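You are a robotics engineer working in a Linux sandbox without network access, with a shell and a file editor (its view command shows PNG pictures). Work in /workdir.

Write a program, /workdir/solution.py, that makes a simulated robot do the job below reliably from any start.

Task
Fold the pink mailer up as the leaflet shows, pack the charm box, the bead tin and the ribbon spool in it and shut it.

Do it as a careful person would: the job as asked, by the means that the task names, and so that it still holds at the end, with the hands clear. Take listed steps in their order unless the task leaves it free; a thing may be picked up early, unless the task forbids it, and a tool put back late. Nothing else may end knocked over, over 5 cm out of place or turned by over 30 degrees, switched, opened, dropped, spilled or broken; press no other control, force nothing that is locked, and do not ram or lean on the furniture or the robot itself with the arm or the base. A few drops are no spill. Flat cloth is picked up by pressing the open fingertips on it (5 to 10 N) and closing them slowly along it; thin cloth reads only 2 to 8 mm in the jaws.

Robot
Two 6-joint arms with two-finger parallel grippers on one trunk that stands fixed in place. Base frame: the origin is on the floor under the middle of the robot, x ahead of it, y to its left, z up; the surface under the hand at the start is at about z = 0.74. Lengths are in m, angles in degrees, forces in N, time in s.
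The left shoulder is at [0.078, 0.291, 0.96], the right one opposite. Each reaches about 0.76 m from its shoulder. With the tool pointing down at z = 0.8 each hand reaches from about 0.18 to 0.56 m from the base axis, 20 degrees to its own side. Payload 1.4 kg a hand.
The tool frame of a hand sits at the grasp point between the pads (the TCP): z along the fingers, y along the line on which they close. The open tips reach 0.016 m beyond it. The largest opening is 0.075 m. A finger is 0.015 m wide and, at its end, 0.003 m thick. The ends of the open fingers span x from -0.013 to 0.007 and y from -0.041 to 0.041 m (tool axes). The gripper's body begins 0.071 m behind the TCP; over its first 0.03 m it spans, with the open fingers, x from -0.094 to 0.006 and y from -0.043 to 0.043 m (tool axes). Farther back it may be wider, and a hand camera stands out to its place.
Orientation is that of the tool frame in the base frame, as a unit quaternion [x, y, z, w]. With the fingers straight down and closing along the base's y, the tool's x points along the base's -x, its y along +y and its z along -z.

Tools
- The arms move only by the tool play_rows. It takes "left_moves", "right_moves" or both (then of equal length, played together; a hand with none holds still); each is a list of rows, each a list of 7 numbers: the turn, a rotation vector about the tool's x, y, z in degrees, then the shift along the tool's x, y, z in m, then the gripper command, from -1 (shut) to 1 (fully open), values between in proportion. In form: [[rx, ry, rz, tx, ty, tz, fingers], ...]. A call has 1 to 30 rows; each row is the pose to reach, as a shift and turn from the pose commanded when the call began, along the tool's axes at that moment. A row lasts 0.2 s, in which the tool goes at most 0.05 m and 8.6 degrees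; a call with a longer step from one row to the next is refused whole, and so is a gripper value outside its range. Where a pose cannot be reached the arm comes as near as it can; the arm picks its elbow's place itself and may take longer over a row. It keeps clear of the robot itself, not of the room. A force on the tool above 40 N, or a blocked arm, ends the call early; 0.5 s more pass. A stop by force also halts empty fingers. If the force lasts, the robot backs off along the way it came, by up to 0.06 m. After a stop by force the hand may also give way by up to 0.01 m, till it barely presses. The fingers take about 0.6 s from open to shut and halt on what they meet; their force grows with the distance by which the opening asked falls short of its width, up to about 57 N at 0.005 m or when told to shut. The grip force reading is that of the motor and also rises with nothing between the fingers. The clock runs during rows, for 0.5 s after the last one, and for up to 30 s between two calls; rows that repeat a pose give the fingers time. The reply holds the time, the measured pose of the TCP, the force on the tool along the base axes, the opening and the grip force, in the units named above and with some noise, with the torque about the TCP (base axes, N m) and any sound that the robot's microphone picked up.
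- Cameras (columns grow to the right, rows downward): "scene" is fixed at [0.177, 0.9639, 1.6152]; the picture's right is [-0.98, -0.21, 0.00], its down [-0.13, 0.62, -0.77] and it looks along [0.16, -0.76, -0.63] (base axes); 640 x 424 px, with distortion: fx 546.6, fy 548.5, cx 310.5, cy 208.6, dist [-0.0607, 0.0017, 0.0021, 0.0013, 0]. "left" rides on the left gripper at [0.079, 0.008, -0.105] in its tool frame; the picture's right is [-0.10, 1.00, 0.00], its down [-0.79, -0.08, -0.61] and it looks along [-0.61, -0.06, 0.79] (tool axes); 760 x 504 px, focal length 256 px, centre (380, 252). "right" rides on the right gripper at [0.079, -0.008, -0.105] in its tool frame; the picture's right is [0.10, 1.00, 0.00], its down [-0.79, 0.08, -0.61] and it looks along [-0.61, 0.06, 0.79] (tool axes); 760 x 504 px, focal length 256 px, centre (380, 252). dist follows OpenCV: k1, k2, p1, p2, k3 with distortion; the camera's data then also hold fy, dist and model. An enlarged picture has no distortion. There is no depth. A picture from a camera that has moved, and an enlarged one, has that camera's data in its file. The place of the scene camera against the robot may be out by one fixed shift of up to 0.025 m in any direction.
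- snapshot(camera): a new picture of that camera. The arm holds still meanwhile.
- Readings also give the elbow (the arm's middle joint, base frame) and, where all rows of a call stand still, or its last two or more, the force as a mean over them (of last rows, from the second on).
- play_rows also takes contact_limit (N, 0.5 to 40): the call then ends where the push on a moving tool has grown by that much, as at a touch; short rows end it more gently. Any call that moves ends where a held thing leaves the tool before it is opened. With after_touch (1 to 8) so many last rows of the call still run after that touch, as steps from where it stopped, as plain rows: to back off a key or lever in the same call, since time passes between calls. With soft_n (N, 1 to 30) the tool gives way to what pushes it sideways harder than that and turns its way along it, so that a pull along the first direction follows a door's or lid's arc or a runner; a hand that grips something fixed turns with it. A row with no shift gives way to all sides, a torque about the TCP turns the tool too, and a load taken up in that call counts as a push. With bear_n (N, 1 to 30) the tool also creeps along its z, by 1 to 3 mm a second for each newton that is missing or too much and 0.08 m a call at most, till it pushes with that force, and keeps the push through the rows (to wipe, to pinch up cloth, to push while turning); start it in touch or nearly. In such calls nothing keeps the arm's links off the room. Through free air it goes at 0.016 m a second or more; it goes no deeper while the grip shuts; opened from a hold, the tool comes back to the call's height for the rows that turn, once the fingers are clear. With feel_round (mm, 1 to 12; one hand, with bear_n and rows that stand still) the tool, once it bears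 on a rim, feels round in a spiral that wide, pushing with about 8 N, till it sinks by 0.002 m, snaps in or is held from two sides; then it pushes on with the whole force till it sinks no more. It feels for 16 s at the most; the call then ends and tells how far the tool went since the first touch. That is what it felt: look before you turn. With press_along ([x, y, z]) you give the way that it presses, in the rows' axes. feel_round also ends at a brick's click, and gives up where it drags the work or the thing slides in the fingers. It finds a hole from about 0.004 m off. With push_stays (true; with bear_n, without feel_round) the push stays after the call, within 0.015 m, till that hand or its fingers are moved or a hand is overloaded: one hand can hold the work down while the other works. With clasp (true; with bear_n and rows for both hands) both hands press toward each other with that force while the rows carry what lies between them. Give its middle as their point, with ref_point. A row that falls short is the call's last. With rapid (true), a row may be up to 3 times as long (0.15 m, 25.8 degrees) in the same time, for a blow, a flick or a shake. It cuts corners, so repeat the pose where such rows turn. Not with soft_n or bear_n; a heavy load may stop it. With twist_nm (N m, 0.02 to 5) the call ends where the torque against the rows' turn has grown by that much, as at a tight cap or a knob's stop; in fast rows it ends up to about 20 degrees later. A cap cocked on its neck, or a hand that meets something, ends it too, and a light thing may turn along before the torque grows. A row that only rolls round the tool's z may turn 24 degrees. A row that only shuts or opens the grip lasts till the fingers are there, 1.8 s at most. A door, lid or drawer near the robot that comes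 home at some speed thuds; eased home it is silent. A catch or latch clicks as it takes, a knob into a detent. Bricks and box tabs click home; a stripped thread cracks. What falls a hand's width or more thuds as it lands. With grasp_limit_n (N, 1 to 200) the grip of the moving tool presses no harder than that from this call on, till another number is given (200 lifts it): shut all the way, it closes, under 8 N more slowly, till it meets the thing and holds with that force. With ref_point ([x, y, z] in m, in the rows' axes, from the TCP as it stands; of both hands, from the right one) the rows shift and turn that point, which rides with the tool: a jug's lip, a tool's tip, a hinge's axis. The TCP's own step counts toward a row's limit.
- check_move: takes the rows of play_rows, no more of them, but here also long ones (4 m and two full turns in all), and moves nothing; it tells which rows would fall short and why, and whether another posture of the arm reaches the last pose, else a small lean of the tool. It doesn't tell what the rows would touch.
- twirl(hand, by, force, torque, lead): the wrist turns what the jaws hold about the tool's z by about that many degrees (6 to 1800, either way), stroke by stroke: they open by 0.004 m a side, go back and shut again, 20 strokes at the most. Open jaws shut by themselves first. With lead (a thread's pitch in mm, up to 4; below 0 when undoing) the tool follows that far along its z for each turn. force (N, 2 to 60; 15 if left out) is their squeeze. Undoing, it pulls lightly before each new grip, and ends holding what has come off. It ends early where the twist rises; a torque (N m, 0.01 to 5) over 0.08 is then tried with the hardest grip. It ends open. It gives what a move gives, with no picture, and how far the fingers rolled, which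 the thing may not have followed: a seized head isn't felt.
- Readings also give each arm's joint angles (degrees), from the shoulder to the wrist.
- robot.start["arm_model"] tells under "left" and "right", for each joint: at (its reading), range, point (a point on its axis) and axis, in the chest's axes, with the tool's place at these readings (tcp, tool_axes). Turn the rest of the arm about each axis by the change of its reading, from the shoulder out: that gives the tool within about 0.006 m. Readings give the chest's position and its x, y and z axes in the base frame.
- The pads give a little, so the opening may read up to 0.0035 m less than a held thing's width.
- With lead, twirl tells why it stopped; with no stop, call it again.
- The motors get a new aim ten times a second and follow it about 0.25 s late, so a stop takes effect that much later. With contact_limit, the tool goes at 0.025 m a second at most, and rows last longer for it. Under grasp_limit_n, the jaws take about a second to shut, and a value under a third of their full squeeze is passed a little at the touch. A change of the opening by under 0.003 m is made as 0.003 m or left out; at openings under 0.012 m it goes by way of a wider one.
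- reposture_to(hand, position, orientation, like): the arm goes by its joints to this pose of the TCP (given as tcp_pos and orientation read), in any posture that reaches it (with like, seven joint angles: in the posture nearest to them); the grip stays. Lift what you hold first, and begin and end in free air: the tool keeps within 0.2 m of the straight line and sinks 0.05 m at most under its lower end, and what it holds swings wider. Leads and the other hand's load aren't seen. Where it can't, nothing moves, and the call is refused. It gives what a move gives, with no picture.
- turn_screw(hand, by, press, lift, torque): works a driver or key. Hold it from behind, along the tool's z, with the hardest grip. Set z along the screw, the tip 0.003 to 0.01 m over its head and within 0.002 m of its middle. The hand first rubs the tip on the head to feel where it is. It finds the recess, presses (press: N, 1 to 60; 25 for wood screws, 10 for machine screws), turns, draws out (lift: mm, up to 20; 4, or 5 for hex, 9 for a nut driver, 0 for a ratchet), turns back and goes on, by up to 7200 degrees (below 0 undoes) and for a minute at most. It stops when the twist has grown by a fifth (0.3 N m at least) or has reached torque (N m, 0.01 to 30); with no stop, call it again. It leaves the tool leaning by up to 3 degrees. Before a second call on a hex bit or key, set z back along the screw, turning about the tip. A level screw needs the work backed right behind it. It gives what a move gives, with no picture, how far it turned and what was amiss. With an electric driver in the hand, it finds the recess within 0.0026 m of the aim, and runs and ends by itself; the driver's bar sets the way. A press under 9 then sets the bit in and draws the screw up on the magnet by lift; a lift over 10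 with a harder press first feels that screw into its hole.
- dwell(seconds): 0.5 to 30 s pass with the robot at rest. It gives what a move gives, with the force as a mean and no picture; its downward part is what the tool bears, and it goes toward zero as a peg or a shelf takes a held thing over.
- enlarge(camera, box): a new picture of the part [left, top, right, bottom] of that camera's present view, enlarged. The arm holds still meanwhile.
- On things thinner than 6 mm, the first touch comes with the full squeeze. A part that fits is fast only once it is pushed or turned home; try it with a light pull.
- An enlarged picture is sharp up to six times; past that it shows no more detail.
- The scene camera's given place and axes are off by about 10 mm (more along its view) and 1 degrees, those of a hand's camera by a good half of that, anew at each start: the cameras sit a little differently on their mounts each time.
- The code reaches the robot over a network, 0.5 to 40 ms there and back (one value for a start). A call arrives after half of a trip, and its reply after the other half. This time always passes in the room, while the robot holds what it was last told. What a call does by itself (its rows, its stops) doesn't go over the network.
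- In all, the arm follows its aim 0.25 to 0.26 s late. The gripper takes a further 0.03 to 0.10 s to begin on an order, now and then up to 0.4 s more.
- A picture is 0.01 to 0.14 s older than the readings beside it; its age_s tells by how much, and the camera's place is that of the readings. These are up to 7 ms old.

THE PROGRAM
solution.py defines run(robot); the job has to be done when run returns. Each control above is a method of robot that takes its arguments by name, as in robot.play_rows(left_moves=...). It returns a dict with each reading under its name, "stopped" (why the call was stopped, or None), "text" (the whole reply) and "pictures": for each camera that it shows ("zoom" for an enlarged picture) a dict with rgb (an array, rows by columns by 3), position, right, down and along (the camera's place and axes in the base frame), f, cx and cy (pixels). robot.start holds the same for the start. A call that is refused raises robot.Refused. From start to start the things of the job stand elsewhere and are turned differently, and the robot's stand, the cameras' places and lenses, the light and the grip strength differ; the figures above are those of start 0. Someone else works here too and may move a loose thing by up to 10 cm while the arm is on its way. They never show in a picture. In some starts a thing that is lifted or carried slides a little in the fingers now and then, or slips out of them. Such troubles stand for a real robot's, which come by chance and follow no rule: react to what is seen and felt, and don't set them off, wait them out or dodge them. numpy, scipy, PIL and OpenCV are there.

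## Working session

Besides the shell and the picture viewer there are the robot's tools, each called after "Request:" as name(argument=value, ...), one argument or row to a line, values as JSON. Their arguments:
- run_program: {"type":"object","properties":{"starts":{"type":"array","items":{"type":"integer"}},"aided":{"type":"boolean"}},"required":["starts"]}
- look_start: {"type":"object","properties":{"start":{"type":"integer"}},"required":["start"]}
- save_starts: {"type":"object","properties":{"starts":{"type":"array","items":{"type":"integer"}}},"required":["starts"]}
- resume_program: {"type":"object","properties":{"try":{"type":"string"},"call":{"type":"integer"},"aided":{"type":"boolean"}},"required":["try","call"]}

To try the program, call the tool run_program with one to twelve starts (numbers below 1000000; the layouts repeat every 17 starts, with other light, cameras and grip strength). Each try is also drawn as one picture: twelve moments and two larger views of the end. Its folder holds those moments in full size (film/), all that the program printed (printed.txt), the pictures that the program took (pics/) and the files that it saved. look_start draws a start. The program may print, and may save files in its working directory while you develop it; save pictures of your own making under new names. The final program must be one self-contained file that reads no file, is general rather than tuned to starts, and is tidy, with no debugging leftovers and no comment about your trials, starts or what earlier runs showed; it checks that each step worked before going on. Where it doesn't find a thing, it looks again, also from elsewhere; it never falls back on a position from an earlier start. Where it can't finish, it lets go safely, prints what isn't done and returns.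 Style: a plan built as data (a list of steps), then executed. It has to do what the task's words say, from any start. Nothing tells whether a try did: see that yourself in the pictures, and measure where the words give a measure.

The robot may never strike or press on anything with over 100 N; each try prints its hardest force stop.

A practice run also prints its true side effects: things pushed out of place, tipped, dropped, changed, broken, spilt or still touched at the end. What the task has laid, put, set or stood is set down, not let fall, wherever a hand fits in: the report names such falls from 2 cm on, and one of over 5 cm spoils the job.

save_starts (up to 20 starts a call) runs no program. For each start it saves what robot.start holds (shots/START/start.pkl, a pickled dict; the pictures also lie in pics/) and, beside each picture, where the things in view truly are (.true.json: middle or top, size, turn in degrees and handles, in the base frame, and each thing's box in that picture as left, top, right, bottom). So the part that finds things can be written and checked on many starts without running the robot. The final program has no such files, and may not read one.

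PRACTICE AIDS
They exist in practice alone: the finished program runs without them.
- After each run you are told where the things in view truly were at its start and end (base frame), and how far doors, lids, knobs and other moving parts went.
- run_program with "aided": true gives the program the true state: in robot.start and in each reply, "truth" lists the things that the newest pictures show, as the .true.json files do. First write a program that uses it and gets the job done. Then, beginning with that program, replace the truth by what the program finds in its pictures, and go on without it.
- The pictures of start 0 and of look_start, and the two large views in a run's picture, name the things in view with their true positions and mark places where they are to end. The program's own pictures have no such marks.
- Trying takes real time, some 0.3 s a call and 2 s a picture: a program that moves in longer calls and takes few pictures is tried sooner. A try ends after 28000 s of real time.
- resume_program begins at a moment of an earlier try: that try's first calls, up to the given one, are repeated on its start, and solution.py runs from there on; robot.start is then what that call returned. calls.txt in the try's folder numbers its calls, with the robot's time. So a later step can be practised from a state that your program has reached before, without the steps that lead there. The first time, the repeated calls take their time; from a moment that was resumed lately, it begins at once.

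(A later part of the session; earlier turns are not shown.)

```bash
cd /workdir; ls; wc -l src/*.py dev/*.py; ls runs | tail -20
```

```text
ba0.py
cal0.py
cal1.py
cal2.py
dev
dry.sh
fr.py
geo0.py
lg.sh
mont.py
old
pics
rect0.py
runs
shots
sm.sh
solution.py
src
start0
t_guess.py
   125 src/a_geom.py
   258 src/b_arm.py
    63 src/c_box.py
   113 src/c_vision.py
   118 src/d_blank.py
   195 src/e_track.py
    65 src/f_items.py
   243 src/g_bench.py
   332 src/h_fold.py
   188 src/i_pack.py
   118 src/j_shut.py
    83 src/z_plan.py
    72 dev/bot.py
    85 dev/dry.py
   114 dev/dv.py
     5 dev/ed.py
   181 dev/ex.py
    22 dev/fit_body.py
    33 dev/fit_body2.py
    23 dev/fit_body3.py
    42 dev/fit_body4.py
    52 dev/kin.py
    23 dev/layouts.py
    45 dev/pin.py
   134 dev/plan.py
    29 dev/reach.py
    24 dev/show.py
    11 dev/ti.py
    15 dev/tt.py
    56 dev/vis0.py
  2867 total
084_start0
084_start14
084_start4
084_start8
085_start8
086_start8
087_start8
088_start8
089_start8
090_start0
091_start0
092_start0
093_start18
093_start19
093_start21
093_start22
093_start24
093_start25
093_start31
093_start32
```

```bash
cd /workdir; cat src/a_geom.py src/b_arm.py
```

```text
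from collections import Counter, namedtuple
from copy import copy
from functools import partial
from itertools import product

import cv2
import numpy as np
from scipy.linalg import block_diag
from scipy.ndimage import map_coordinates
from scipy.optimize import least_squares
from scipy.spatial.transform import Rotation

SIDES = ("left", "right")
SIGN = {"left": 1, "right": -1}
OTHER = {"left": "right", "right": "left"}
TABLE = 0.740
X, Y, Z = np.eye(3)


class Trouble(Exception):
    """A step did not come out as it should."""


# ---------------------------------------------------------------- geometry

def unit(v):
    v = np.asarray(v, float)
    return v / np.linalg.norm(v)


def sin(degrees):
    return np.sin(np.radians(degrees))


def cos(degrees):
    return np.cos(np.radians(degrees))


def blend(x, xs, rows):
    """Rows given at xs, interpolated at x."""
    return np.array([np.interp(x, xs, column) for column in np.transpose(rows)])


def pose(R=None, p=(0, 0, 0)):
    T = np.eye(4)
    if R is not None:
        T[:3, :3] = R
    T[:3, 3] = p
    return T


def inv(T):
    return pose(T[:3, :3].T, -T[:3, :3].T @ T[:3, 3])


def app(T, points):
    return np.asarray(points, float) @ T[:3, :3].T + T[:3, 3]


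def app_each(poses, point):
    return (np.asarray(poses) @ np.r_[point, 1])[:, :3]


def rot(axis, degrees):
    x, y, z = unit(axis)
    K = np.array([[0, -z, y], [z, 0, -x], [-y, x, 0]])
    return np.eye(3) + sin(degrees) * K + (1 - cos(degrees)) * K @ K


def about(point, axis, degrees):
    R = rot(axis, degrees)
    return pose(R, point - R @ np.asarray(point, float))


def rotvec(R):
    return Rotation.from_matrix(R).as_rotvec()


def nudge(v):
    """The pose of a turn v[:3] (degrees) and a shift v[3:] (mm)."""
    return pose(Rotation.from_rotvec(v[:3], degrees=True).as_matrix(), np.asarray(v[3:]) / 1000)


def frame(z, x):
    """Axes with the given z, and an x as near the given one as may be."""
    z, x = unit(z), np.asarray(x, float)
    x = unit(x - z * (x @ z))
    return np.column_stack([x, np.cross(z, x), z])


def between(A, B, t):
    turn = Rotation.from_rotvec(t * rotvec(A[:3, :3].T @ B[:3, :3])).as_matrix()
    return pose(A[:3, :3] @ turn, A[:3, 3] + t * (B[:3, 3] - A[:3, 3]))


def apart(A, B):
    """Distance and angle between two poses."""
    return np.linalg.norm(A[:3, 3] - B[:3, 3]), np.degrees(np.linalg.norm(rotvec(A[:3, :3].T @ B[:3, :3])))


def shifted(T, by):
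    return pose(None, by) @ T


def back(T, distance):
    return T @ pose(None, (0, 0, -distance))


def bearing(v):
    return np.degrees(np.arctan2(v[1], v[0]))


def on_table(x, y, yaw):
    return pose(rot(Z, yaw), (x, y, TABLE))


def heading(T):
    return bearing(T[:, 0])


def downward(p, yaw=0.0, pitch=0.0, roll=0.0):
    """A tool pose with the fingers down, then leant forward (pitch) and to the left (roll), and turned."""
    return pose(rot(Z, yaw) @ rot(Y, -pitch) @ rot(X, roll) @ frame(-Z, -X), p)


# ---------------------------------------------------------------- arms

JOINTS = [0, 1, 3, 4, 5, 6]
WRIST = (-0.044, 0, -0.167)                                 # places in the tool's axes
TIP = (0, 0, 0.016)
BULGES = [(0.084, 0, -0.118), (-0.078, 0, -0.085), WRIST]
PLATE = (0.175, 0.86)                                       # x and z of the upper front edge of the plate under the arms
JOINT_LAG = np.array([0.2, 0.75, 0.55, 0.45, 0.45, 0.38])   # degrees by which friction holds each joint back
STIFFNESS = np.array([80, 80, 80, 10, 10, 10])              # N m per radian
MOST_GIVE = (0.114, 18.5)                                   # with more than this (m, degrees) an arm counts as blocked
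BACKLASH = np.array([0.16, 0.03, 0.0, 0.0, 0.0, 0.05])      # degrees by which each link trails its motor
# Expected spread of what is calibrated: camera mount, arm base, joint zeros, sag per N m.
SPREAD = np.array([0.8, 0.8, 0.8, 8, 8, 14, 0.3, 0.3, 0.3, 5, 5, 3, 1, 1, 1.5, 2, 1.5, 1, 0.1, 0.15, 0.4, 0.4])


class Arm:
    """Kinematics of one arm, with the difference between where it reads and where it truly is."""

    def __init__(self, start, side):
        model = start["arm_model"][side]
        chest = pose(None, (0, 0, start["chest position"][2]))
        self.side = side
        self.rest = np.array(model["at"])[JOINTS]
        self.limits = np.array(model["range"])[JOINTS]
        self.points = app(chest, np.array(model["point"])[JOINTS])
        self.axes = np.array([unit(a) for a in np.array(model["axis"])[JOINTS]])
        self.tool = pose(frame(model["tool_axes"][2], model["tool_axes"][0]), app(chest, model["tcp"]))
        self.command = self.reading(start)
        picture = Picture(start["pictures"][side])
        self.given_mount, self.focal, self.centre = inv(self.command) @ picture.pose, picture.focal, picture.centre
        self.q = self.wanted = self.solve(self.command, self.rest)[0]
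        self.lead = np.zeros(6)
        self.push = np.zeros(3)
        self.trailing = np.zeros(6)
        self.opening = start[side + "_gripper_width"]
        self.calibrate(np.zeros(len(SPREAD)))

    def calibrate(self, values):
        self.values = values
        self.mount = self.given_mount @ nudge(values[:6])
        self.base = pose(None, self.points[0]) @ nudge(values[6:12]) @ pose(None, -self.points[0])
        self.zeros = values[12:18]
        self.sag = np.r_[0, values[18:22], 0]

    def reading(self, reply):
        return pose(Rotation.from_quat(reply[self.side + "_orientation"]).as_matrix(), reply[self.side + "_tcp_pos"])

    def chain(self, q):
        """The tool's pose, and a point and the direction of each joint's axis."""
        T, points, axes = np.eye(4), [], []
        for point, axis, turn in zip(self.points, self.axes, q - self.rest):
            points.append(app(T, point))
            axes.append(T[:3, :3] @ axis)
            T = T @ about(point, axis, turn)
        return T @ self.tool, np.array(points), np.array(axes)

    def solve(self, T, q):
        """Joint angles near q that read as the pose T, and by how much they miss it."""
        q = np.array(q, float)
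        for _ in range(30):
            now, points, axes = self.chain(q)
            miss = np.r_[T[:3, 3] - now[:3, 3], 0.2 * rotvec(T[:3, :3] @ now[:3, :3].T)]
            if np.linalg.norm(miss) < 2e-5:
                break
            J = np.vstack([np.cross(axes, now[:3, 3] - points).T, 0.2 * axes.T])
            step = np.linalg.solve(J.T @ J + 1e-5 * np.eye(6), J.T @ miss)
            q += np.degrees(step * min(1, 0.4 / np.abs(step).max()))
            q[2] = np.clip(q[2], 1, 178)
        return q, np.linalg.norm(miss)

    def weight(self, q):
        """The torque that the links' weight puts on each joint."""
        T, points, axes = self.chain(q)
        middles = np.vstack([(points[1:4] + points[2:5]) / 2, app(T, [(-0.044, 0, -0.15), (-0.035, 0, -0.085)])])
        pull = np.outer([1.4, 1.0, 0.45, 0.4, 0.7], -9.8 * Z)
        torques = np.einsum("jlk,jk->jl", np.cross(middles[None] - points[:, None], pull[None]), axes)
        return (torques * np.triu(np.ones((6, 5)), -1)).sum(1)

    def true_pose(self, q, trailing=0.0, weight=None):
        weight = self.weight(q) if weight is None else weight
        return self.base @ self.chain(q + self.zeros + self.sag * weight - BACKLASH * trailing)[0]

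    def joints_for(self, T, near):
        """The readings at which the tool truly has the pose T, and the degrees left to the nearest joint stop."""
        q, miss = self.solve(inv(self.base) @ T, near + self.zeros)
        q = q - self.zeros - self.sag * self.weight(q)
        room = np.minimum(q - self.limits[:, 0], self.limits[:, 1] - q)
        room[2] -= 15
        return q, (room.min() if miss < 1e-3 else -90.0)

    def give(self, q, force):
        """The degrees by which the joints give way when the fingertips push with this force."""
        T, points, axes = self.chain(q)
        return np.degrees(np.cross(axes, app(T, TIP) - points) @ force / STIFFNESS)

    def felt(self):
        """The force with which the fingertips push, as the joints' give tells it."""
        T, points, axes = self.chain(self.q)
        levers = np.cross(axes, app(T, TIP) - points) / (STIFFNESS * JOINT_LAG)[:, None]
        return self.push + np.linalg.lstsq(levers, np.radians(self.wanted - self.q) / JOINT_LAG, rcond=None)[0]

    def posture(self, T):
        swivel = bearing(app(T, WRIST) - self.points[0]) * self.axes[0, 2]
        return self.joints_for(T, np.array([swivel, 30, 100, 50, 90, 0]))

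    def room(self, T):
        """The degrees left to the nearest joint stop, or the millimetres between the hand and the robot's own plate."""
        x, _, z = app(T, BULGES).T
        return min(self.posture(T)[1], 1000 * np.hypot(np.maximum(x - PLATE[0], 0), np.maximum(z - PLATE[1], 0)).min() - 20)

    def swing(self, goals):
        """Poses on the way to each goal in turn along which the joints turn evenly."""
        path, q = [], self.wanted
        for goal in goals:
            before, q = q, self.posture(goal)[0]
            count = int(np.abs(q - before).max() / 12) + 1
            path += [self.true_pose(before + (q - before) * k / count) for k in range(1, count)] + [goal]
        return path

    @property
    def pose(self):
        return self.true_pose(self.q, self.trailing)

    @property
    def aim(self):
        return self.true_pose(self.wanted)


class Rig:
    """The robot, moved in true poses of the tools."""

    def __init__(self, robot):
        self.robot = robot
        self.reply = robot.start
        self.clicks = 0
        self.arms = {side: Arm(robot.start, side) for side in SIDES}

    def call(self, name, **arguments):
        reply = getattr(self.robot, name)(**arguments)
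        if "clock" in reply:
            self.reply = reply
            self.clicks += sum(line.count("click") for line in reply["text"].splitlines() if line.startswith("heard"))
            for arm in self.arms.values():
                arm.q = arm.solve(arm.reading(reply), np.array(reply[arm.side + "_joint angles"])[JOINTS])[0]
        return reply

    def width(self, side):
        return self.reply[side + "_gripper_width"]

    @staticmethod
    def row_counts(arm, path, pushes, step):
        """How many rows it takes to get on to each pose of the path."""
        distances, angles = np.transpose([apart(A, B) for A, B in zip([arm.aim, *path], path)])
        changes = np.linalg.norm(np.diff([arm.push, *pushes], axis=0), axis=1)
        counts = np.maximum((distances + 0.002 * changes) / step, (angles + changes) / min(6.0, 400 * step))
        return np.maximum(np.ceil(counts), 1)

    @staticmethod
    def plan_rows(arm, path, pushes, counts):
        """For each row on the way through the poses of path: joints wanted, their lead, the push and the command."""
        rows, last, q, lead, pushed, command = [], arm.aim, arm.wanted, arm.lead, arm.push, arm.command
        for goal, push, count in zip(path, pushes, counts):
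            for t in np.arange(1, count + 1) / count:
                new, room = arm.joints_for(between(last, goal, t), q)
                if room < -6:
                    raise Trouble(f"the {arm.side} hand cannot reach {np.round(goal[:3, 3], 3)}")
                force = pushed + t * (push - pushed)
                lead = np.clip(lead + 2 * (new - q), -JOINT_LAG, JOINT_LAG)
                q = new
                force = force / max(1, *np.divide(apart(arm.chain(q)[0], arm.chain(q + arm.give(q, force))[0]), MOST_GIVE))
                before, command = command, arm.chain(q + lead + arm.give(q, force))[0]
                parts = int(max(np.divide(apart(before, command), (0.045, 8)))) + 1
                rows += [(q, lead, force, between(before, command, (k + 1) / parts)) for k in range(parts)]
            last, pushed = goal, push
        return rows

    def move(self, paths, pushes=None, step=0.03, opening=None, linger=0, carrying=False, **options):
        """Take the hands along their paths (side: poses), pushing as told (side: forces); paths of one length keep in step.
        A hand without a path keeps on as it is."""
        paths = {side: np.reshape(path, (-1, 4, 4)) for side, path in paths.items()}
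        pushes = {side: np.broadcast_to((pushes or {}).get(side, 0.0), (len(path), 3)) for side, path in paths.items()}
        counts = {side: self.row_counts(self.arms[side], path, pushes[side], step) for side, path in paths.items()}
        plans = {side: [(arm.wanted, arm.lead, arm.push, arm.command)] for side, arm in self.arms.items()}
        for side, path in paths.items():
            in_step = np.max([other for other in counts.values() if len(other) == len(path)], axis=0)
            plans[side] = self.plan_rows(self.arms[side], path, pushes[side], in_step)
            if opening is not None:
                self.arms[side].opening = opening
        count = max(map(len, plans.values())) + linger
        for plan in plans.values():
            plan += plan[-1:] * (count - len(plan))
        for first in range(0, count, 30):
            parts = {side: plan[first:first + 30] for side, plan in plans.items()}
            for _ in range(3):
                stopped = self.play(parts, options)
                if not stopped:
                    break
                if carrying or "left the tool" not in stopped:
                    raise Trouble(stopped)
                parts = self.rest_of(parts)

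    def play(self, parts, options):
        moves = {side + "_moves": self.as_rows(self.arms[side], part) for side, part in parts.items()}
        check = self.call("check_move", **moves)["text"]
        if "fall short" in check:
            raise Trouble(check)
        stopped = self.call("play_rows", **moves, **options)["stopped"]
        for side, part in parts.items():
            self.note_command(self.arms[side], part, stopped)
        return stopped

    def rest_of(self, parts):
        """The rows that are left after a stop, led up to from the present commands."""
        misses = [[np.dot(apart(self.arms[side].chain(row[0])[0], self.arms[side].command), (1, 0.002)) for row in part]
                  for side, part in parts.items()]
        first, rest = np.sum(misses, axis=0).argmin(), {}
        for side, part in parts.items():
            *state, command = part[first]
            lead_in = [(*state, between(self.arms[side].command, command, t)) for t in (0.25, 0.5, 0.75)]
            rest[side] = (lead_in + part[first:])[-30:]
        return rest

    @staticmethod
    def as_rows(arm, part):
        fingers = float(np.clip(arm.opening / 0.0375 - 1, -1, 1))
        steps = [inv(arm.command) @ row[-1] for row in part]
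        return [[*np.degrees(rotvec(T[:3, :3])).tolist(), *T[:3, 3].tolist(), fingers] for T in steps]

    def note_command(self, arm, part, stopped):
        """After a stop the robot takes the measured pose for its command."""
        if stopped:
            arm.wanted, arm.lead, arm.push, arm.command = arm.q, np.zeros(6), np.zeros(3), arm.reading(self.reply)
        else:
            arm.wanted, arm.lead, arm.push, arm.command = part[-1]
        arm.trailing = arm.lead / JOINT_LAG

    def go(self, side, path, push=0.0, **options):
        self.move({side: path}, {side: push}, **options)

    def travel(self, side, goals, **options):
        self.go(side, self.arms[side].swing(np.reshape(goals, (-1, 4, 4))), **options)

    def fingers(self, side, opening, **options):
        arm = self.arms[side]
        self.go(side, arm.aim, arm.push, opening=opening, linger=2, **options)
        return self.width(side)

    def look(self, side, box=None):
        """A picture from a hand's camera, with the calibrated pose of that camera."""
        if box is None:
            picture = Picture(self.call("snapshot", camera=side)["pictures"][side])
        else:
            picture = Picture(self.call("enlarge", camera=side, box=box)["pictures"]["zoom"])
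        arm = self.arms[side]
        picture.pose = arm.pose @ arm.mount
        return picture
```

```bash
cd /workdir; cat src/c_box.py src/c_vision.py src/d_blank.py
```

```text
# ---------------------------------------------------------------- the mailer
# Its axes: origin on the table under the middle of its floor, x from the front wall to the lid, y to the left.

CARD = 0.003


def mirrored(half):
    return half + [(x, -y) for x, y in half[::-1]]


def make_panels():
    """For each panel: its parent, its crease, and its corners in the flat blank, counter-clockwise."""
    table = [("floor", None, (0, 0), (1, 0), mirrored([(59, 93.3), (-59, 93.3)])),
             ("front wall", "floor", (-59, 0), (-1, 0), mirrored([(-59, 90), (-120.8, 90)])),
             ("back wall", "floor", (59, 0), (1, 0), mirrored([(121.5, 90), (59, 90)])),
             ("lid", "back wall", (122.2, 0), (1, 0), mirrored([(234, 82.3), (122.2, 82.3)])),
             ("tuck flap", "lid", (234, 0), (1, 0), mirrored([(291, 56.8), (286, 69), (272.2, 76.7), (234, 76.7)]))]
    ear = [(61.4, 90), (118.7, 90), (116.8, 118.5), (103, 143.4), (65.4, 143.4)]
    for side, s in SIGN.items():
        for name, parent, crease, corners in (
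                ("front ear", "front wall", (-90, 90), [(-x, y) for x, y in ear[::-1]]),
                ("back ear", "back wall", (90, 90), ear),
                ("outer wall", "floor", (0, 93.3), [(-59.8, 93.3), (59.8, 93.3), (59.8, 156.3), (-59.8, 156.3)]),
                ("wall top", side + " outer wall", (0, 156.3), [(-56, 156.3), (56, 156.3), (56, 163.3), (-56, 163.3)]),
                ("inner wall", side + " wall top", (0, 163.3), [(-55.6, 163.3), (55.6, 163.3), (52.8, 222.3), (-52.8, 222.3)]),
                ("lid wing", "lid", (175, 82.3), [(122.5, 82.3), (227.6, 82.3), (209.4, 134.7), (171.4, 134.7), (153.2, 123.5),
                                                  (137.6, 110.4), (127.2, 96.8)])):
            table.append((f"{side} {name}", parent, (crease[0], s * crease[1]), (0, s), [(x, s * y) for x, y in corners[::s]]))
    return {name: Panel(parent, crease, out, corners) for name, parent, crease, out, corners in table}


class Panel:
    """Its own axes: origin in the middle of its crease, x away from the crease, z out of its inner face."""

    def __init__(self, parent, crease, out, corners):
        self.parent = parent
        self.flat = pose(frame(Z, (*out, 0)), (*np.divide(crease, 1000), CARD / 2))
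        self.corners = app(inv(self.flat), np.c_[np.divide(corners, 1000), np.full(len(corners), CARD / 2)])


PANELS = make_panels()
WINGS = [side + " lid wing" for side in SIDES]


def ears(side, angle):
    return {f"{side} {end} ear": angle for end in ("front", "back")}


def side_wall(side):
    """The angles of a side wall that is locked over its ears."""
    return {**ears(side, 90), side + " outer wall": 90, side + " wall top": 81, side + " inner wall": 99}


def fold(angles):
    """The pose of each panel in the mailer's axes, with the creases at these angles (0 where none is given).
    The angle "tipped" is that by which the whole has tipped over the crease of its back wall."""
    poses, moved = {}, {None: about(PANELS["back wall"].flat[:3, 3], Y, angles.get("tipped", 0.0))}
    for name, panel in PANELS.items():
        poses[name] = moved[panel.parent] @ panel.flat @ pose(rot(Y, -angles.get(name, 0.0)))
        moved[name] = poses[name] @ inv(panel.flat)
    return poses


# ---------------------------------------------------------------- pictures

class Picture:
    def __init__(self, data):
        self.rgb = np.asarray(data["rgb"])
        self.pose = pose(frame(data["along"], data["right"]), data["position"])
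        self.focal = np.array([data["f"], data.get("fy", data["f"])])
        self.centre = np.array([data["cx"], data["cy"]])
        self.distortion = data.get("dist")
        smooth = cv2.GaussianBlur(self.rgb.astype(np.float32), (0, 0), 0.7)
        self.light = smooth.mean(2)
        self.colour = smooth / self.white(smooth)
        self.shade = np.log(self.colour + 0.02)
        self.pinkness = self.colour @ np.float32([1, -2, 1])

    def white(self, smooth):
        """The colour of the table top, which is the commonest pale thing."""
        pixels = smooth[::4, ::4].reshape(-1, 3) + 1
        pale = pixels[(np.abs(np.log(pixels[:, 0] / pixels[:, 1]) - 0.05) < 0.15) & (pixels[:, 1] > 90)]
        if len(pale) < 200:
            return np.array([200.0, 190.0, 172.0], np.float32)
        return np.median(pale[pale[:, 1] >= np.median(pale[:, 1])], axis=0)

    def card(self):
        """From 1 where it is pink to -1 where it is not; 0 where it is dark, as the robot's hands are."""
        vote = np.clip((self.shade @ np.float32([1, -2, 1]) - 0.18) / 0.07, -1, 1)
        return np.where((vote < 0) & (self.shade[..., 1] < -0.75) | (self.shade[..., 0] < -1.7), 0, vote)

    def pale(self):
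        red, green, blue = np.moveaxis(self.shade, 2, 0)
        return (np.abs(red - green) < 0.12) & (np.abs(blue - green) < 0.2) & (green > -0.6)

    def project(self, points, camera=None):
        """Pixels of points; those behind the camera come out far off the picture."""
        local = app(inv(self.pose if camera is None else camera), points)
        x, y = np.moveaxis(local[..., :2] / np.maximum(local[..., 2:], 1e-4), -1, 0)
        if self.distortion is not None:
            k1, k2, p1, p2, k3 = self.distortion
            r = np.minimum(x * x + y * y, 1.0)
            scale = 1 + r * (k1 + r * (k2 + r * k3))
            x, y = x * scale + 2 * p1 * x * y + p2 * (r + 2 * x * x), y * scale + 2 * p2 * x * y + p1 * (r + 2 * y * y)
        return self.centre + self.focal * np.stack([x, y], -1)

    def points(self, pixels, depth, aside=0.0):
        """The points at this depth behind pixels of a picture without distortion, shifted aside along its axes."""
        return app(self.pose, np.c_[(pixels - self.centre) / self.focal * depth + aside, depth])

    def from_above(self, image, T, xs, ys):
        """The image spread over the grid xs, ys of the plane z = 0 of the pose T; zero outside the view."""
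        grid = np.stack([*np.meshgrid(xs, ys), np.zeros((len(ys), len(xs)))], -1)
        pixels = np.clip(self.project(app(T, grid)), -50, 5000).astype(np.float32)
        return cv2.remap(image.astype(np.float32), pixels, None, cv2.INTER_LINEAR)


def find_fingertips(pictures):
    """Directions to both fingertips in the camera's axes, from enlarged pictures with different backgrounds."""
    light = np.max([p.light / np.percentile(p.light, 70) for p in pictures], axis=0)
    dark = light < (np.percentile(light, 5) + np.percentile(light, 50)) / 2
    count, labels, stats, _ = cv2.connectedComponentsWithStats(dark.astype(np.uint8))
    fingers = sorted(range(1, count), key=lambda i: -stats[i, cv2.CC_STAT_AREA])[:2]
    if len(fingers) < 2 or min(stats[fingers, cv2.CC_STAT_AREA]) < 1500:
        raise Trouble("a hand's camera does not show its fingertips")
    focal, centre, tips = pictures[0].focal, pictures[0].centre, []
    for finger in fingers:
        rows, columns = np.nonzero(labels == finger)
        tip = np.array([columns[rows < rows.min() + 0.006 * focal[0]].mean(), rows.min()])
        tips.append((tip - centre) / focal)
    return np.array(sorted(tips, key=lambda tip: tip[0]))


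def edge_marks(corners, spacing=0.004):
    """Points along the sides of a closed outline, and the direction of the side at each."""
    points, directions = [], []
    for a, b in zip(corners, np.roll(corners, -1, axis=0)):
        length = np.linalg.norm(b - a)
        if length >= 0.005:
            count = max(1, int((length - 0.003) / spacing))
            along = 0.0015 + (np.arange(count) + 0.5) / count * (length - 0.003)
            points += [a + (b - a) * t / length for t in along]
            directions += [(b - a) / length] * count
    return np.array(points), np.array(directions)


def across_edges(picture, points, directions, outward, camera=None):
    """The pixels of edge points, and the outward normal of the edge at each."""
    pixels = picture.project(points, camera)
    tangent = picture.project(points + 1e-4 * directions, camera) - pixels
    normals = tangent[:, ::-1] * (-1, 1) / (np.linalg.norm(tangent, axis=1, keepdims=True) + 1e-12)
    return pixels, normals * np.sign(((picture.project(points + 1e-4 * outward, camera) - pixels) * normals).sum(1, keepdims=True))


def profiles(image, pixels, normals, offsets):
    """The image's values at these offsets along each normal; not a number outside the picture."""
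    return map_coordinates(image, np.moveaxis(pixels[:, None] + normals[:, None] * offsets[:, None], -1, 0)[::-1], order=1, cval=np.nan)


def summit(rows):
    """For each row: the index of its highest value, between the samples, and that value."""
    rows = np.nan_to_num(rows, nan=-1.0)
    index, best = np.arange(len(rows)), rows[:, 1:-1].argmax(1) + 1
    before, peak, after = (rows[index, best + k] for k in (-1, 0, 1))
    return best + np.clip(0.5 * (before - after) / np.minimum(before - 2 * peak + after, -1e-6), -1, 1), peak


def pink_ends(picture, pixels, normals, reach):
    """Search along each normal for the end of the pink against something light: whether it is found, and how far out."""
    pinkness = profiles(picture.pinkness, pixels, normals, np.arange(-reach - 2, reach + 2.1, 0.5))
    index, drop = summit(pinkness[:, :-6] - pinkness[:, 6:])
    offsets = 0.5 * index - reach - 0.5
    behind = profiles(picture.colour[..., 1], pixels + normals * offsets[:, None], normals, np.array([4.0]))[:, 0]
    return (drop > 0.1) & (behind > 0.45), offsets


# ---------------------------------------------------------------- the flat blank

HALF_OUTLINE = np.array([
    (-110, 0), (-111.5, 5.4), (-115.3, 9.3), (-120.8, 10.8), (-120.8, 90), (-118.7, 90), (-116.8, 118.5), (-103, 143.4),
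    (-65.4, 143.4), (-61.4, 139), (-59.8, 139), (-59.8, 156.3), (-55.9, 156.3), (-52.8, 222.3), (52.8, 222.3),
    (55.9, 156.3), (59.8, 156.3), (59.8, 139), (61.4, 139), (65.4, 143.4), (103, 143.4), (116.8, 118.5), (118.7, 90),
    (120.8, 90), (122.5, 82), (127.2, 96.8), (137.6, 110.4), (153.2, 123.5), (171.4, 134.7), (209.4, 134.7),
    (227.6, 82.3), (234.8, 82.3), (234.8, 76.8), (272.2, 76.6), (280.8, 73.3), (288.3, 65.6), (291, 56.8), (291, 0)]) / 1000
OUTLINE = np.vstack([HALF_OUTLINE, (HALF_OUTLINE * (1, -1))[-2:0:-1]])
RIM = edge_marks(np.c_[OUTLINE, np.full(len(OUTLINE), CARD)])


def match_outline(pictures, vote, outline, yaws):
    """The pose on the table at which the outline best encloses the votes for it, and how well it does (up to 1)."""
    cell = 0.005
    xs, ys = np.arange(-0.2, 1.1, cell), np.arange(-0.9, 0.8, cell)
    votes = np.clip(sum(p.from_above(vote(p), on_table(0, 0, 0), xs, ys) for p in pictures), -1, 1)
    half, best = int(np.linalg.norm(outline, axis=1).max() / cell) + 8, (-1, None)
    for yaw in yaws:
        shape = np.zeros((2 * half + 1, 2 * half + 1), np.float32)
        cv2.fillPoly(shape, [np.round(outline @ rot(Z, yaw)[:2, :2].T / cell + half).astype(np.int32)], 1)
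        pattern = 2 * shape - cv2.dilate(shape, np.ones((13, 13)))
        _, score, _, (i, j) = cv2.minMaxLoc(cv2.matchTemplate(votes, pattern, cv2.TM_CCORR) / np.abs(pattern).sum())
        if score > best[0]:
            best = score, on_table(xs[i + half], ys[j + half], yaw)
    return best[1], best[0]


def find_blank(pictures):
    return match_outline(pictures, Picture.card, OUTLINE, range(-180, 180, 3))


def fit_flat(picture, mailer):
    """The camera's pose in the axes of the flat blank, from its outline; None if that is not seen well."""
    points, directions = RIM
    outward, camera = np.cross(Z, directions), inv(mailer) @ picture.pose
    for reach in (45, 45, 35, 25, 18, 12, 6, 4, 3):
        pixels, normals = across_edges(picture, points, directions, outward, camera)
        found, offsets = pink_ends(picture, pixels, normals, reach)
        edges = pixels + normals * offsets[:, None]

        def misses(v):
            across = ((picture.project(points[found], camera @ nudge(v)) - edges[found]) * normals[found]).sum(1)
            return np.r_[across, v * (0.5, 0.5, 0.5, 0.03, 0.03, 0.03)]

        fit = least_squares(misses, np.zeros(6), loss="cauchy", f_scale=reach / 5, x_scale=(1, 1, 1, 4, 4, 4), max_nfev=25)
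        camera = camera @ nudge(fit.x)
    return camera if (np.abs(fit.fun[:-6]) < 0.7).sum() > 120 else None


# ---------------------------------------------------------------- calibration

TIP_BOX = [260, 150, 500, 290]
TIP_OPENING = 0.06
TIP_MARKS = np.array([(0.004, side * (TIP_OPENING / 2 + 0.0015), 0.016) for side in (-1, 1)])


def rim_in_view(camera, mailer):
    """How many points of the blank's rim a hand's camera should see, past its gripper and the robot's plate."""
    points = app(mailer, RIM[0])
    local = app(inv(camera), points[points[:, 0] > 0.19])
    x, y = local[:, :2].T / np.maximum(local[:, 2], 1e-4)
    return ((np.abs(x) < 1.45) & (np.abs(y) < 0.95) & ((y < 0.1) | (np.abs(x) > 0.6))).sum()


def viewing_poses(arm, mailer, count, seed):
    """Varied poses low over the blank from which the hand's camera sees it, in an order that is short to travel."""
    draw, poses = np.random.default_rng(seed).uniform, []
    for _ in range(4000):
        T = downward(app(mailer, draw((-0.12, -0.2, 0.07), (0.15, 0.2, 0.15))), *draw((-90, -15, -40), (90, 35, 40)))
        camera = T @ arm.mount
        if min(camera[0, 3], app(T, (-0.044, 0, -0.2))[0]) > 0.21 and rim_in_view(camera, mailer) > 165 and arm.room(T) > 10:
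            poses.append(T)
        if len(poses) == count:
            break
    ordered = [arm.aim]
    while poses:
        ordered.append(poses.pop(np.argmin([np.dot(apart(ordered[-1], T), (1, 0.004)) for T in poses])))
    return ordered[1:]


def calibrate(rig, side, mailer, count=14):
    """Fit the arm and its camera to views of the flat blank. Returns the blank's pose, as fitted along with them."""
    arm, views, close_ups = rig.arms[side], [], []
    for i, T in enumerate(viewing_poses(arm, mailer, count, rig.attempt)):
        rig.go(side, T, opening=TIP_OPENING, linger=2)
        camera = fit_flat(rig.look(side), mailer)
        if camera is not None:
            views.append((arm.q, arm.trailing, arm.weight(arm.q), camera))
        if i % 4 == 1:
            close_ups.append(rig.look(side, TIP_BOX))
    if len(views) < count / 2:
        raise Trouble(f"the {side} camera does not see the blank well")
    tips = find_fingertips(close_ups)
    marks = TIP_MARKS + np.outer((-0.5, 0.5), Y) * (rig.width(side) - TIP_OPENING)

    def blank(v):
        return mailer @ nudge((0, 0, v[-3], v[-2], v[-1], 0))

    def misses(v):
        arm.calibrate(v[:-3] * SPREAD)
        rows = []
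        for q, trailing, weight, camera in views:
            error = inv(arm.true_pose(q, trailing, weight)) @ blank(v) @ camera @ inv(arm.mount)
            rows += [error[:3, 3] / 0.0007, np.degrees(rotvec(error[:3, :3])) / 0.12]
        local = app(inv(arm.mount), marks)
        rows.append((local[:, :2] / local[:, 2:] - tips).ravel() / 0.001)
        return np.concatenate(rows + [v[:-3], v[-3:] * ((0.1, 0.01, 0.01) if side == "right" else (10, 5, 5))])

    fit = least_squares(misses, np.r_[arm.values / SPREAD, 0, 0, 0], method="lm", max_nfev=300)
    fit = least_squares(misses, fit.x, loss="soft_l1", f_scale=1.5, max_nfev=8)
    arm.calibrate(fit.x[:-3] * SPREAD)
    if np.mean(fit.fun ** 2) > 9:
        arm.calibrate(0 * SPREAD)
        raise Trouble("the views of the blank do not agree")
    return blank(fit.x)
```

```bash
cd /workdir; cat src/e_track.py src/f_items.py
```

```text
# ---------------------------------------------------------------- following the mailer as it is folded

NAMES = list(PANELS)
CORNERS = np.array([np.pad(panel.corners, ((0, 8 - len(panel.corners)), (0, 0)), "edge") for panel in PANELS.values()])
INWARD = np.cross(Z, np.roll(CORNERS, -1, axis=1) - CORNERS)
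MARKS = [edge_marks(panel.corners, 0.006) for panel in PANELS.values()]
MARK_POINTS, MARK_DIRECTIONS = (np.vstack(part) for part in zip(*MARKS))
MARK_PANELS = np.repeat(range(len(NAMES)), [len(points) for points, _ in MARKS])


def hangs_from(name, crease):
    return name is not None and (name == crease or hangs_from(PANELS[name].parent, crease))


HANGS_FROM = np.array([[hangs_from(name, crease) for crease in NAMES] for name in NAMES])


class Shape:
    """A state of the mailer. While it is tipped, its back wall lies on the table."""

    def __init__(self, M, angles):
        self.M, self.angles = M, {name: angles.get(name, 0.0) for name in NAMES[1:]}
        self.tipped = angles.get("tipped", 0) > 0
        self.angles["tipped"] = max(self.angles["back wall"], 1e-3) * self.tipped
        self.poses = M @ np.array(list(fold(self.angles).values()))

    def bent(self, changes):
        return Shape(self.M, {**self.angles, **changes})

    def moved(self, x, y, yaw):
        other = copy(self)
        other.M = self.M @ pose(rot(Z, yaw), (x, y, 0))
        other.poses = other.M @ inv(self.M) @ self.poses
        return other

    def first_hit(self, eye, points):
        """For the line of sight through each point: the first panel on it, and how far behind the point that is."""
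        turns = self.poses[:, :3, :3]
        eyes, rays = (eye - self.poses[:, None, :3, 3]) @ turns, (points - eye) @ turns
        share = -eyes[..., 2] / (rays[..., 2] + 1e-12)
        sides = (eyes + share[..., None] * rays) @ INWARD.transpose(0, 2, 1) - (CORNERS * INWARD).sum(2)[:, None]
        share = np.where((sides >= 0).all(2) & (share > 0), share, np.inf)
        return share.argmin(0), (share.min(0) - 1) * np.linalg.norm(points - eye, axis=1)

    def edges(self, picture):
        """The edge points that the camera should see: panel, place, pixel, outward normal, and whether no card is behind."""
        eye, turns, origins = picture.pose[:3, 3], self.poses[MARK_PANELS, :3, :3], self.poses[MARK_PANELS, :3, 3]
        faces = turns[..., 2] * np.sign(((eye - origins) * turns[..., 2]).sum(1, keepdims=True))
        points = np.einsum("nij,nj->ni", turns, MARK_POINTS) + origins + faces * CARD / 2
        directions = np.einsum("nij,nj->ni", turns, MARK_DIRECTIONS)
        outward = np.cross(points - eye, directions)
        outward *= np.sign((outward * np.cross(directions, turns[..., 2])).sum(1, keepdims=True))
        outward /= np.linalg.norm(outward, axis=1, keepdims=True) + 1e-12
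        beside, gap = self.first_hit(eye, points + 0.003 * outward)
        level = (np.abs((self.poses[beside, :3, 2] * faces).sum(1)) > 0.85) & (gap < 0.015)
        pixels, normals = across_edges(picture, points, directions, outward)
        shown = ((pixels > 4) & (pixels < np.array(picture.light.shape[::-1]) - 5)).all(1)
        shown &= (self.first_hit(eye, points)[1] > -0.002) & ~level & (gap > -0.004)
        return MARK_PANELS[shown], points[shown], pixels[shown], normals[shown], np.isinf(gap[shown])

    def twists(self, panels, points):
        """How fast the points move with each of: x and y (mm), the heading and the creases' angles (degrees)."""
        axes, pivots, carried = -self.poses[:, :3, 1], self.poses[:, :3, 3], HANGS_FROM[panels] * 1.0
        axes[0], pivots = Z, np.vstack([self.M[:3, 3], pivots[1:]])
        carried[:, NAMES.index("back wall")] -= self.tipped
        turns = np.cross(axes, points[:, None] - pivots) * carried[..., None] * np.pi / 180
        return np.concatenate([np.broadcast_to(self.M[:3, :2].T / 1000, (len(points), 2, 3)), turns], axis=1)


class View:
    """A picture, made ready to be compared with shapes of the mailer that lie about at M."""

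    def __init__(self, picture, M):
        self.picture, self.card = picture, picture.card().astype(np.float32)
        self.small = cv2.resize(self.card, None, fx=0.5, fy=0.5, interpolation=cv2.INTER_AREA)
        self.scale = picture.focal[0] / max(app(inv(picture.pose), app(M, 0.04 * Z))[2], 0.1)   # pixels to the metre

    def cover(self, shape):
        """Square centimetres of pink within the shape's silhouette, less those of other colours."""
        corners = self.picture.project(CORNERS @ shape.poses[:, :3, :3].transpose(0, 2, 1) + shape.poses[:, None, :3, 3])
        mask = np.zeros(self.small.shape, np.uint8)
        for polygon in np.round(np.clip(corners - 0.5, -4000, 4000) * 4).astype(np.int32):
            cv2.fillConvexPoly(mask, polygon, 1, shift=3)
        return self.small[mask > 0].sum() * (200 / self.scale) ** 2

    def contrast(self, pixels, normals, reach):
        """The change of shade across each normal, at offsets up to reach; none where a dark hand may be in the way."""
        offsets = np.arange(-reach - 1.5, reach + 1.6, 0.5)
        shade = profiles(self.picture.shade[..., 1], pixels, normals, offsets)
        known = profiles(self.card, pixels, normals, np.array([-3.0, 3.0])).any(1)
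        return np.abs(shade[:, 4:] - shade[:, :-4]), known

    def support(self, shape):
        """The cover, and the centimetres of the shape's edges that show in the picture less those that do not."""
        _, _, pixels, normals, _ = shape.edges(self.picture)
        contrast, known = self.contrast(pixels, normals, 1)
        return self.cover(shape) + 0.6 * (np.clip(np.nan_to_num(contrast).max(1)[known] / 0.12, 0, 1) - 0.55).sum()

    def agreement(self, shape, slack):
        """For each point of the silhouette that can be judged, whether the pink ends within the slack of it."""
        _, points, pixels, normals, outer = shape.edges(self.picture)
        depth = app(inv(self.picture.pose), points)[:, 2:]
        inside, outside = profiles(self.card, pixels, normals * self.picture.focal[0] / depth, np.array([-slack, slack]))[outer].T
        within, beyond = (shape.first_hit(self.picture.pose[:3, 3], self.picture.points(pixels, depth, normals * s))[1][outer]
                          for s in (-slack, slack))
        judged = (np.abs(inside) > 0.5) & (np.abs(outside) > 0.5) & np.isfinite(within) & np.isinf(beyond)
        return (inside > outside)[judged] & (inside * outside < 0)[judged]

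    def misses(self, shape, reach):
        """How far (mm) the picture's edges lie from the shape's, and how that changes with the shape."""
        panels, points, pixels, normals, outer = shape.edges(self.picture)
        span = max(2, round(reach * self.scale))
        found, offsets = pink_ends(self.picture, pixels, normals, span)
        if reach < 0.006:
            contrast, known = self.contrast(pixels, normals, span)
            index, peak = summit(contrast)
            found, offsets = np.where(outer, found, known & (peak > 0.08)), np.where(outer, offsets, 0.5 * index - span - 0.5)
        else:
            found &= outer
        slopes = np.stack([((self.picture.project(points + 1e-4 * axis) - pixels) * normals).sum(1) for axis in (X, Y, Z)], 1) / 1e-4
        size = np.linalg.norm(slopes, axis=1) / 1000 + 1e-9
        return (offsets / size)[found], np.einsum("nki,ni->nk", shape.twists(panels, points), slopes / size[:, None])[found]


def refine(views, shape, leeway, reaches):
    """Draw the shape's edges on to those in the pictures. Each of its measures may change by about its leeway,
    and each camera may see it a little off."""
    count, leeway = len(leeway), np.r_[leeway, np.tile((1.5, 1.5, 0.3), len(views))]
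    change = np.zeros(len(leeway))
    for reach in reaches:
        parts = [view.misses(shape.moved(*off / (1000, 1000, 1)), reach) for view, off in zip(views, change[count:].reshape(-1, 3))]
        misses, slopes = (np.concatenate(part) for part in zip(*parts))
        slopes = np.c_[slopes, block_diag(*(own[:, :3] for _, own in parts))]
        step, noise = np.zeros(len(leeway)), 1.5 + 300 * reach
        for _ in range(5):
            weighted = slopes.T / (noise ** 2 + 9 * (misses - slopes @ step) ** 2)
            step = np.linalg.solve(weighted @ slopes + np.diag(leeway ** -2.0), weighted @ misses - change / leeway ** 2)
        change += step
        shape = shape.moved(*step[:3] / (1000, 1000, 1)).bent({n: shape.angles[n] + d for n, d in zip(NAMES[1:], step[3:])})
    return shape


def settle(views, shape, steps):
    """Shift and turn the shape, by ever smaller steps, for as long as it covers more pink."""
    def cover(shape):
        return sum(view.cover(shape) for view in views)

    for step in steps:
        for _ in range(8):
            best = max([shape] + [shape.moved(*way * (step, step, 400 * step)) for way in np.r_[np.eye(3), -np.eye(3)]], key=cover)
            if best is shape:
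                break
            shape = best
    return shape


def track(pictures, M, angles, outcome, locked):
    """The mailer's pose and angles, and the share of its silhouette that the pictures bear out.
    It was last at M with these angles; since then the creases in outcome were meant to take the angles given there.
    Locked creases stay as they are."""
    views, meant = [View(picture, M) for picture in pictures], {**angles, **outcome}
    free = [name for name in NAMES[1:] if name not in locked]
    creases = [name for name in free if name in outcome]
    leeway = np.array([15, 15, 6] + [10 if name in creases else 4 if name in free else 0.01 for name in NAMES[1:]])

    def merit(shape):
        return sum(view.support(shape) for view in views) - 0.1 * sum(abs(shape.angles[n] - meant.get(n, 0)) for n in NAMES[1:])

    def agreement(shape):
        agreed = np.concatenate([view.agreement(shape, 0.006) for view in views])
        return agreed.sum() / (len(agreed) + 2)

    def fitted(shape, creases):
        shape = settle(views, shape, (0.016, 0.008, 0.004))
        for name in creases:
            ends = angles.get(name, 0), meant.get(name, 0)
            shape = max([shape] + [shape.bent({name: a}) for a in np.arange(min(ends) - 20, max(ends) + 32, 4)], key=merit)
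        return refine(views, shape, leeway, (0.02, 0.012, 0.008, 0.005, 0.004, 0.003, 0.003))

    starts = [Shape(M, meant), Shape(M, angles)][:1 + bool(outcome)]
    best = max((fitted(shape, creases) for shape in starts), key=merit)
    if agreement(best) < 0.8:
        grid = list(product(*[np.linspace(-0.12, 0.12, 9)] * 2, range(-45, 46, 15)))
        starts = [max((shape.moved(*way) for way in grid), key=lambda s: sum(view.cover(s) for view in views)) for shape in starts]
        best = max([best] + [fitted(shape, creases) for shape in starts], key=merit)
    if agreement(best) < 0.85:
        best = max(best, fitted(best, free), key=merit)
    return best.M, best.angles, agreement(best)


def in_place(picture, M, angles):
    agreed = View(picture, M).agreement(Shape(M, angles), 0.008)
    return (~agreed).sum() < 4 + 0.25 * len(agreed)


# ---------------------------------------------------------------- the tray and what is to be packed

TRAY_HALF, TRAY_FLOOR, ITEM_HEIGHT = np.array([0.145, 0.06]), 0.004, 0.017

# An item is gripped across its width. Its colour is told by its red and blue against its green, and by how much print
# it bears; it counts as found where a match scores at least so much.
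Item = namedtuple("Item", "length width round hole least colour")
ITEMS = {"charm box": Item(0.044, 0.056, False, 0, 0.6,
                           lambda red, green, blue, print_: (red > 0.12) & (blue > 0) & (print_ > 0.015)),
         "bead tin": Item(0.048, 0.048, True, 0, 0.75,
                          lambda red, green, blue, print_: (abs(red) < 0.2) & (blue > -0.1) & (green > -1)),
         "ribbon spool": Item(0.05, 0.05, True, 0.016, 0.7,
                              lambda red, green, blue, print_: red < -0.25)}


def rectangle(half_x, half_y):
    return np.array([(-half_x, -half_y), (half_x, -half_y), (half_x, half_y), (-half_x, half_y)])


def find_tray(pictures):
    def vote(picture):
        return (picture.colour[..., 1] < 0.45) * 1.0 - picture.pale()

    return match_outline(pictures, vote, rectangle(*TRAY_HALF), range(-90, 90, 3))


def edge_field(image, least):
    """At each pixel the doubled direction of the edge there, as a vector of a length up to 1."""
    dx, dy = (cv2.Sobel(np.atleast_3d(image).astype(np.float32), cv2.CV_32F, *d).reshape(*image.shape[:2], -1) / 8 for d in ((1, 0), (0, 1)))
    return np.dstack([(dx * dx - dy * dy).sum(2), 2 * (dx * dy).sum(2)]) / ((dx * dx + dy * dy).sum(2, keepdims=True) + least ** 2)


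def item_pattern(item, yaw, cell):
    """What the edge field and the colour vote of the item's top look like, weighted so that a perfect match makes 1."""
    grid = np.arange(-round(0.04 / cell), round(0.04 / cell) + 1) * cell
    x, y = np.tensordot(rot(Z, -yaw)[:2, :2], np.meshgrid(grid, grid), 1)
    beyond = np.hypot(x, y) - item.width / 2 if item.round else np.maximum(abs(x) - item.length / 2, abs(y) - item.width / 2)
    rim, inside = np.exp(-(beyond / max(cell, 0.001)) ** 2), (beyond < -0.002) & (np.hypot(x, y) >= item.hole)
    return np.dstack([0.6 * edge_field(beyond, 1e-6) * (rim / rim.sum())[..., None], 0.4 * inside / inside.sum()]).astype(np.float32)


def match_item(picture, item, around, reach, cell, yaws):
    """The pose, within reach of the pose `around` and at its height, at which the item's top fits best, and how well."""
    steps = np.arange(-round((reach + 0.04) / cell), round((reach + 0.04) / cell) + 1) * cell
    top = shifted(around, ITEM_HEIGHT * Z)
    shade = cv2.GaussianBlur(picture.from_above(picture.shade + 9, top, steps, steps), (0, 0), 0.0007 / cell) - 9
    green = shade[..., 1]
    print_ = cv2.GaussianBlur(abs(green - cv2.GaussianBlur(green, (0, 0), 0.002 / cell)), (0, 0), 0.004 / cell)
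    vote = item.colour(shade[..., 0] - green, green, shade[..., 2] - green, print_) * 2.0 - 1
    field = (np.dstack([edge_field(shade, 25 * cell), vote]) * (green > -4)[..., None]).astype(np.float32)
    best, margin = (-1, None), round(0.04 / cell)
    for yaw in [0] if item.round else yaws:
        _, score, _, (i, j) = cv2.minMaxLoc(cv2.matchTemplate(field, item_pattern(item, yaw, cell), cv2.TM_CCORR))
        if score > best[0]:
            best = score, around @ pose(rot(Z, yaw), (steps[i + margin], steps[j + margin], 0))
    return best[::-1]


def find_item(picture, name, around, reach):
    """The pose of the middle of the item's bottom, or None."""
    place, _ = match_item(picture, ITEMS[name], around, reach, 0.0015, range(-90, 90, 6))
    place, score = match_item(picture, ITEMS[name], place, 0.004, 0.0005, range(-5, 6))
    return place if score > ITEMS[name].least else None
```

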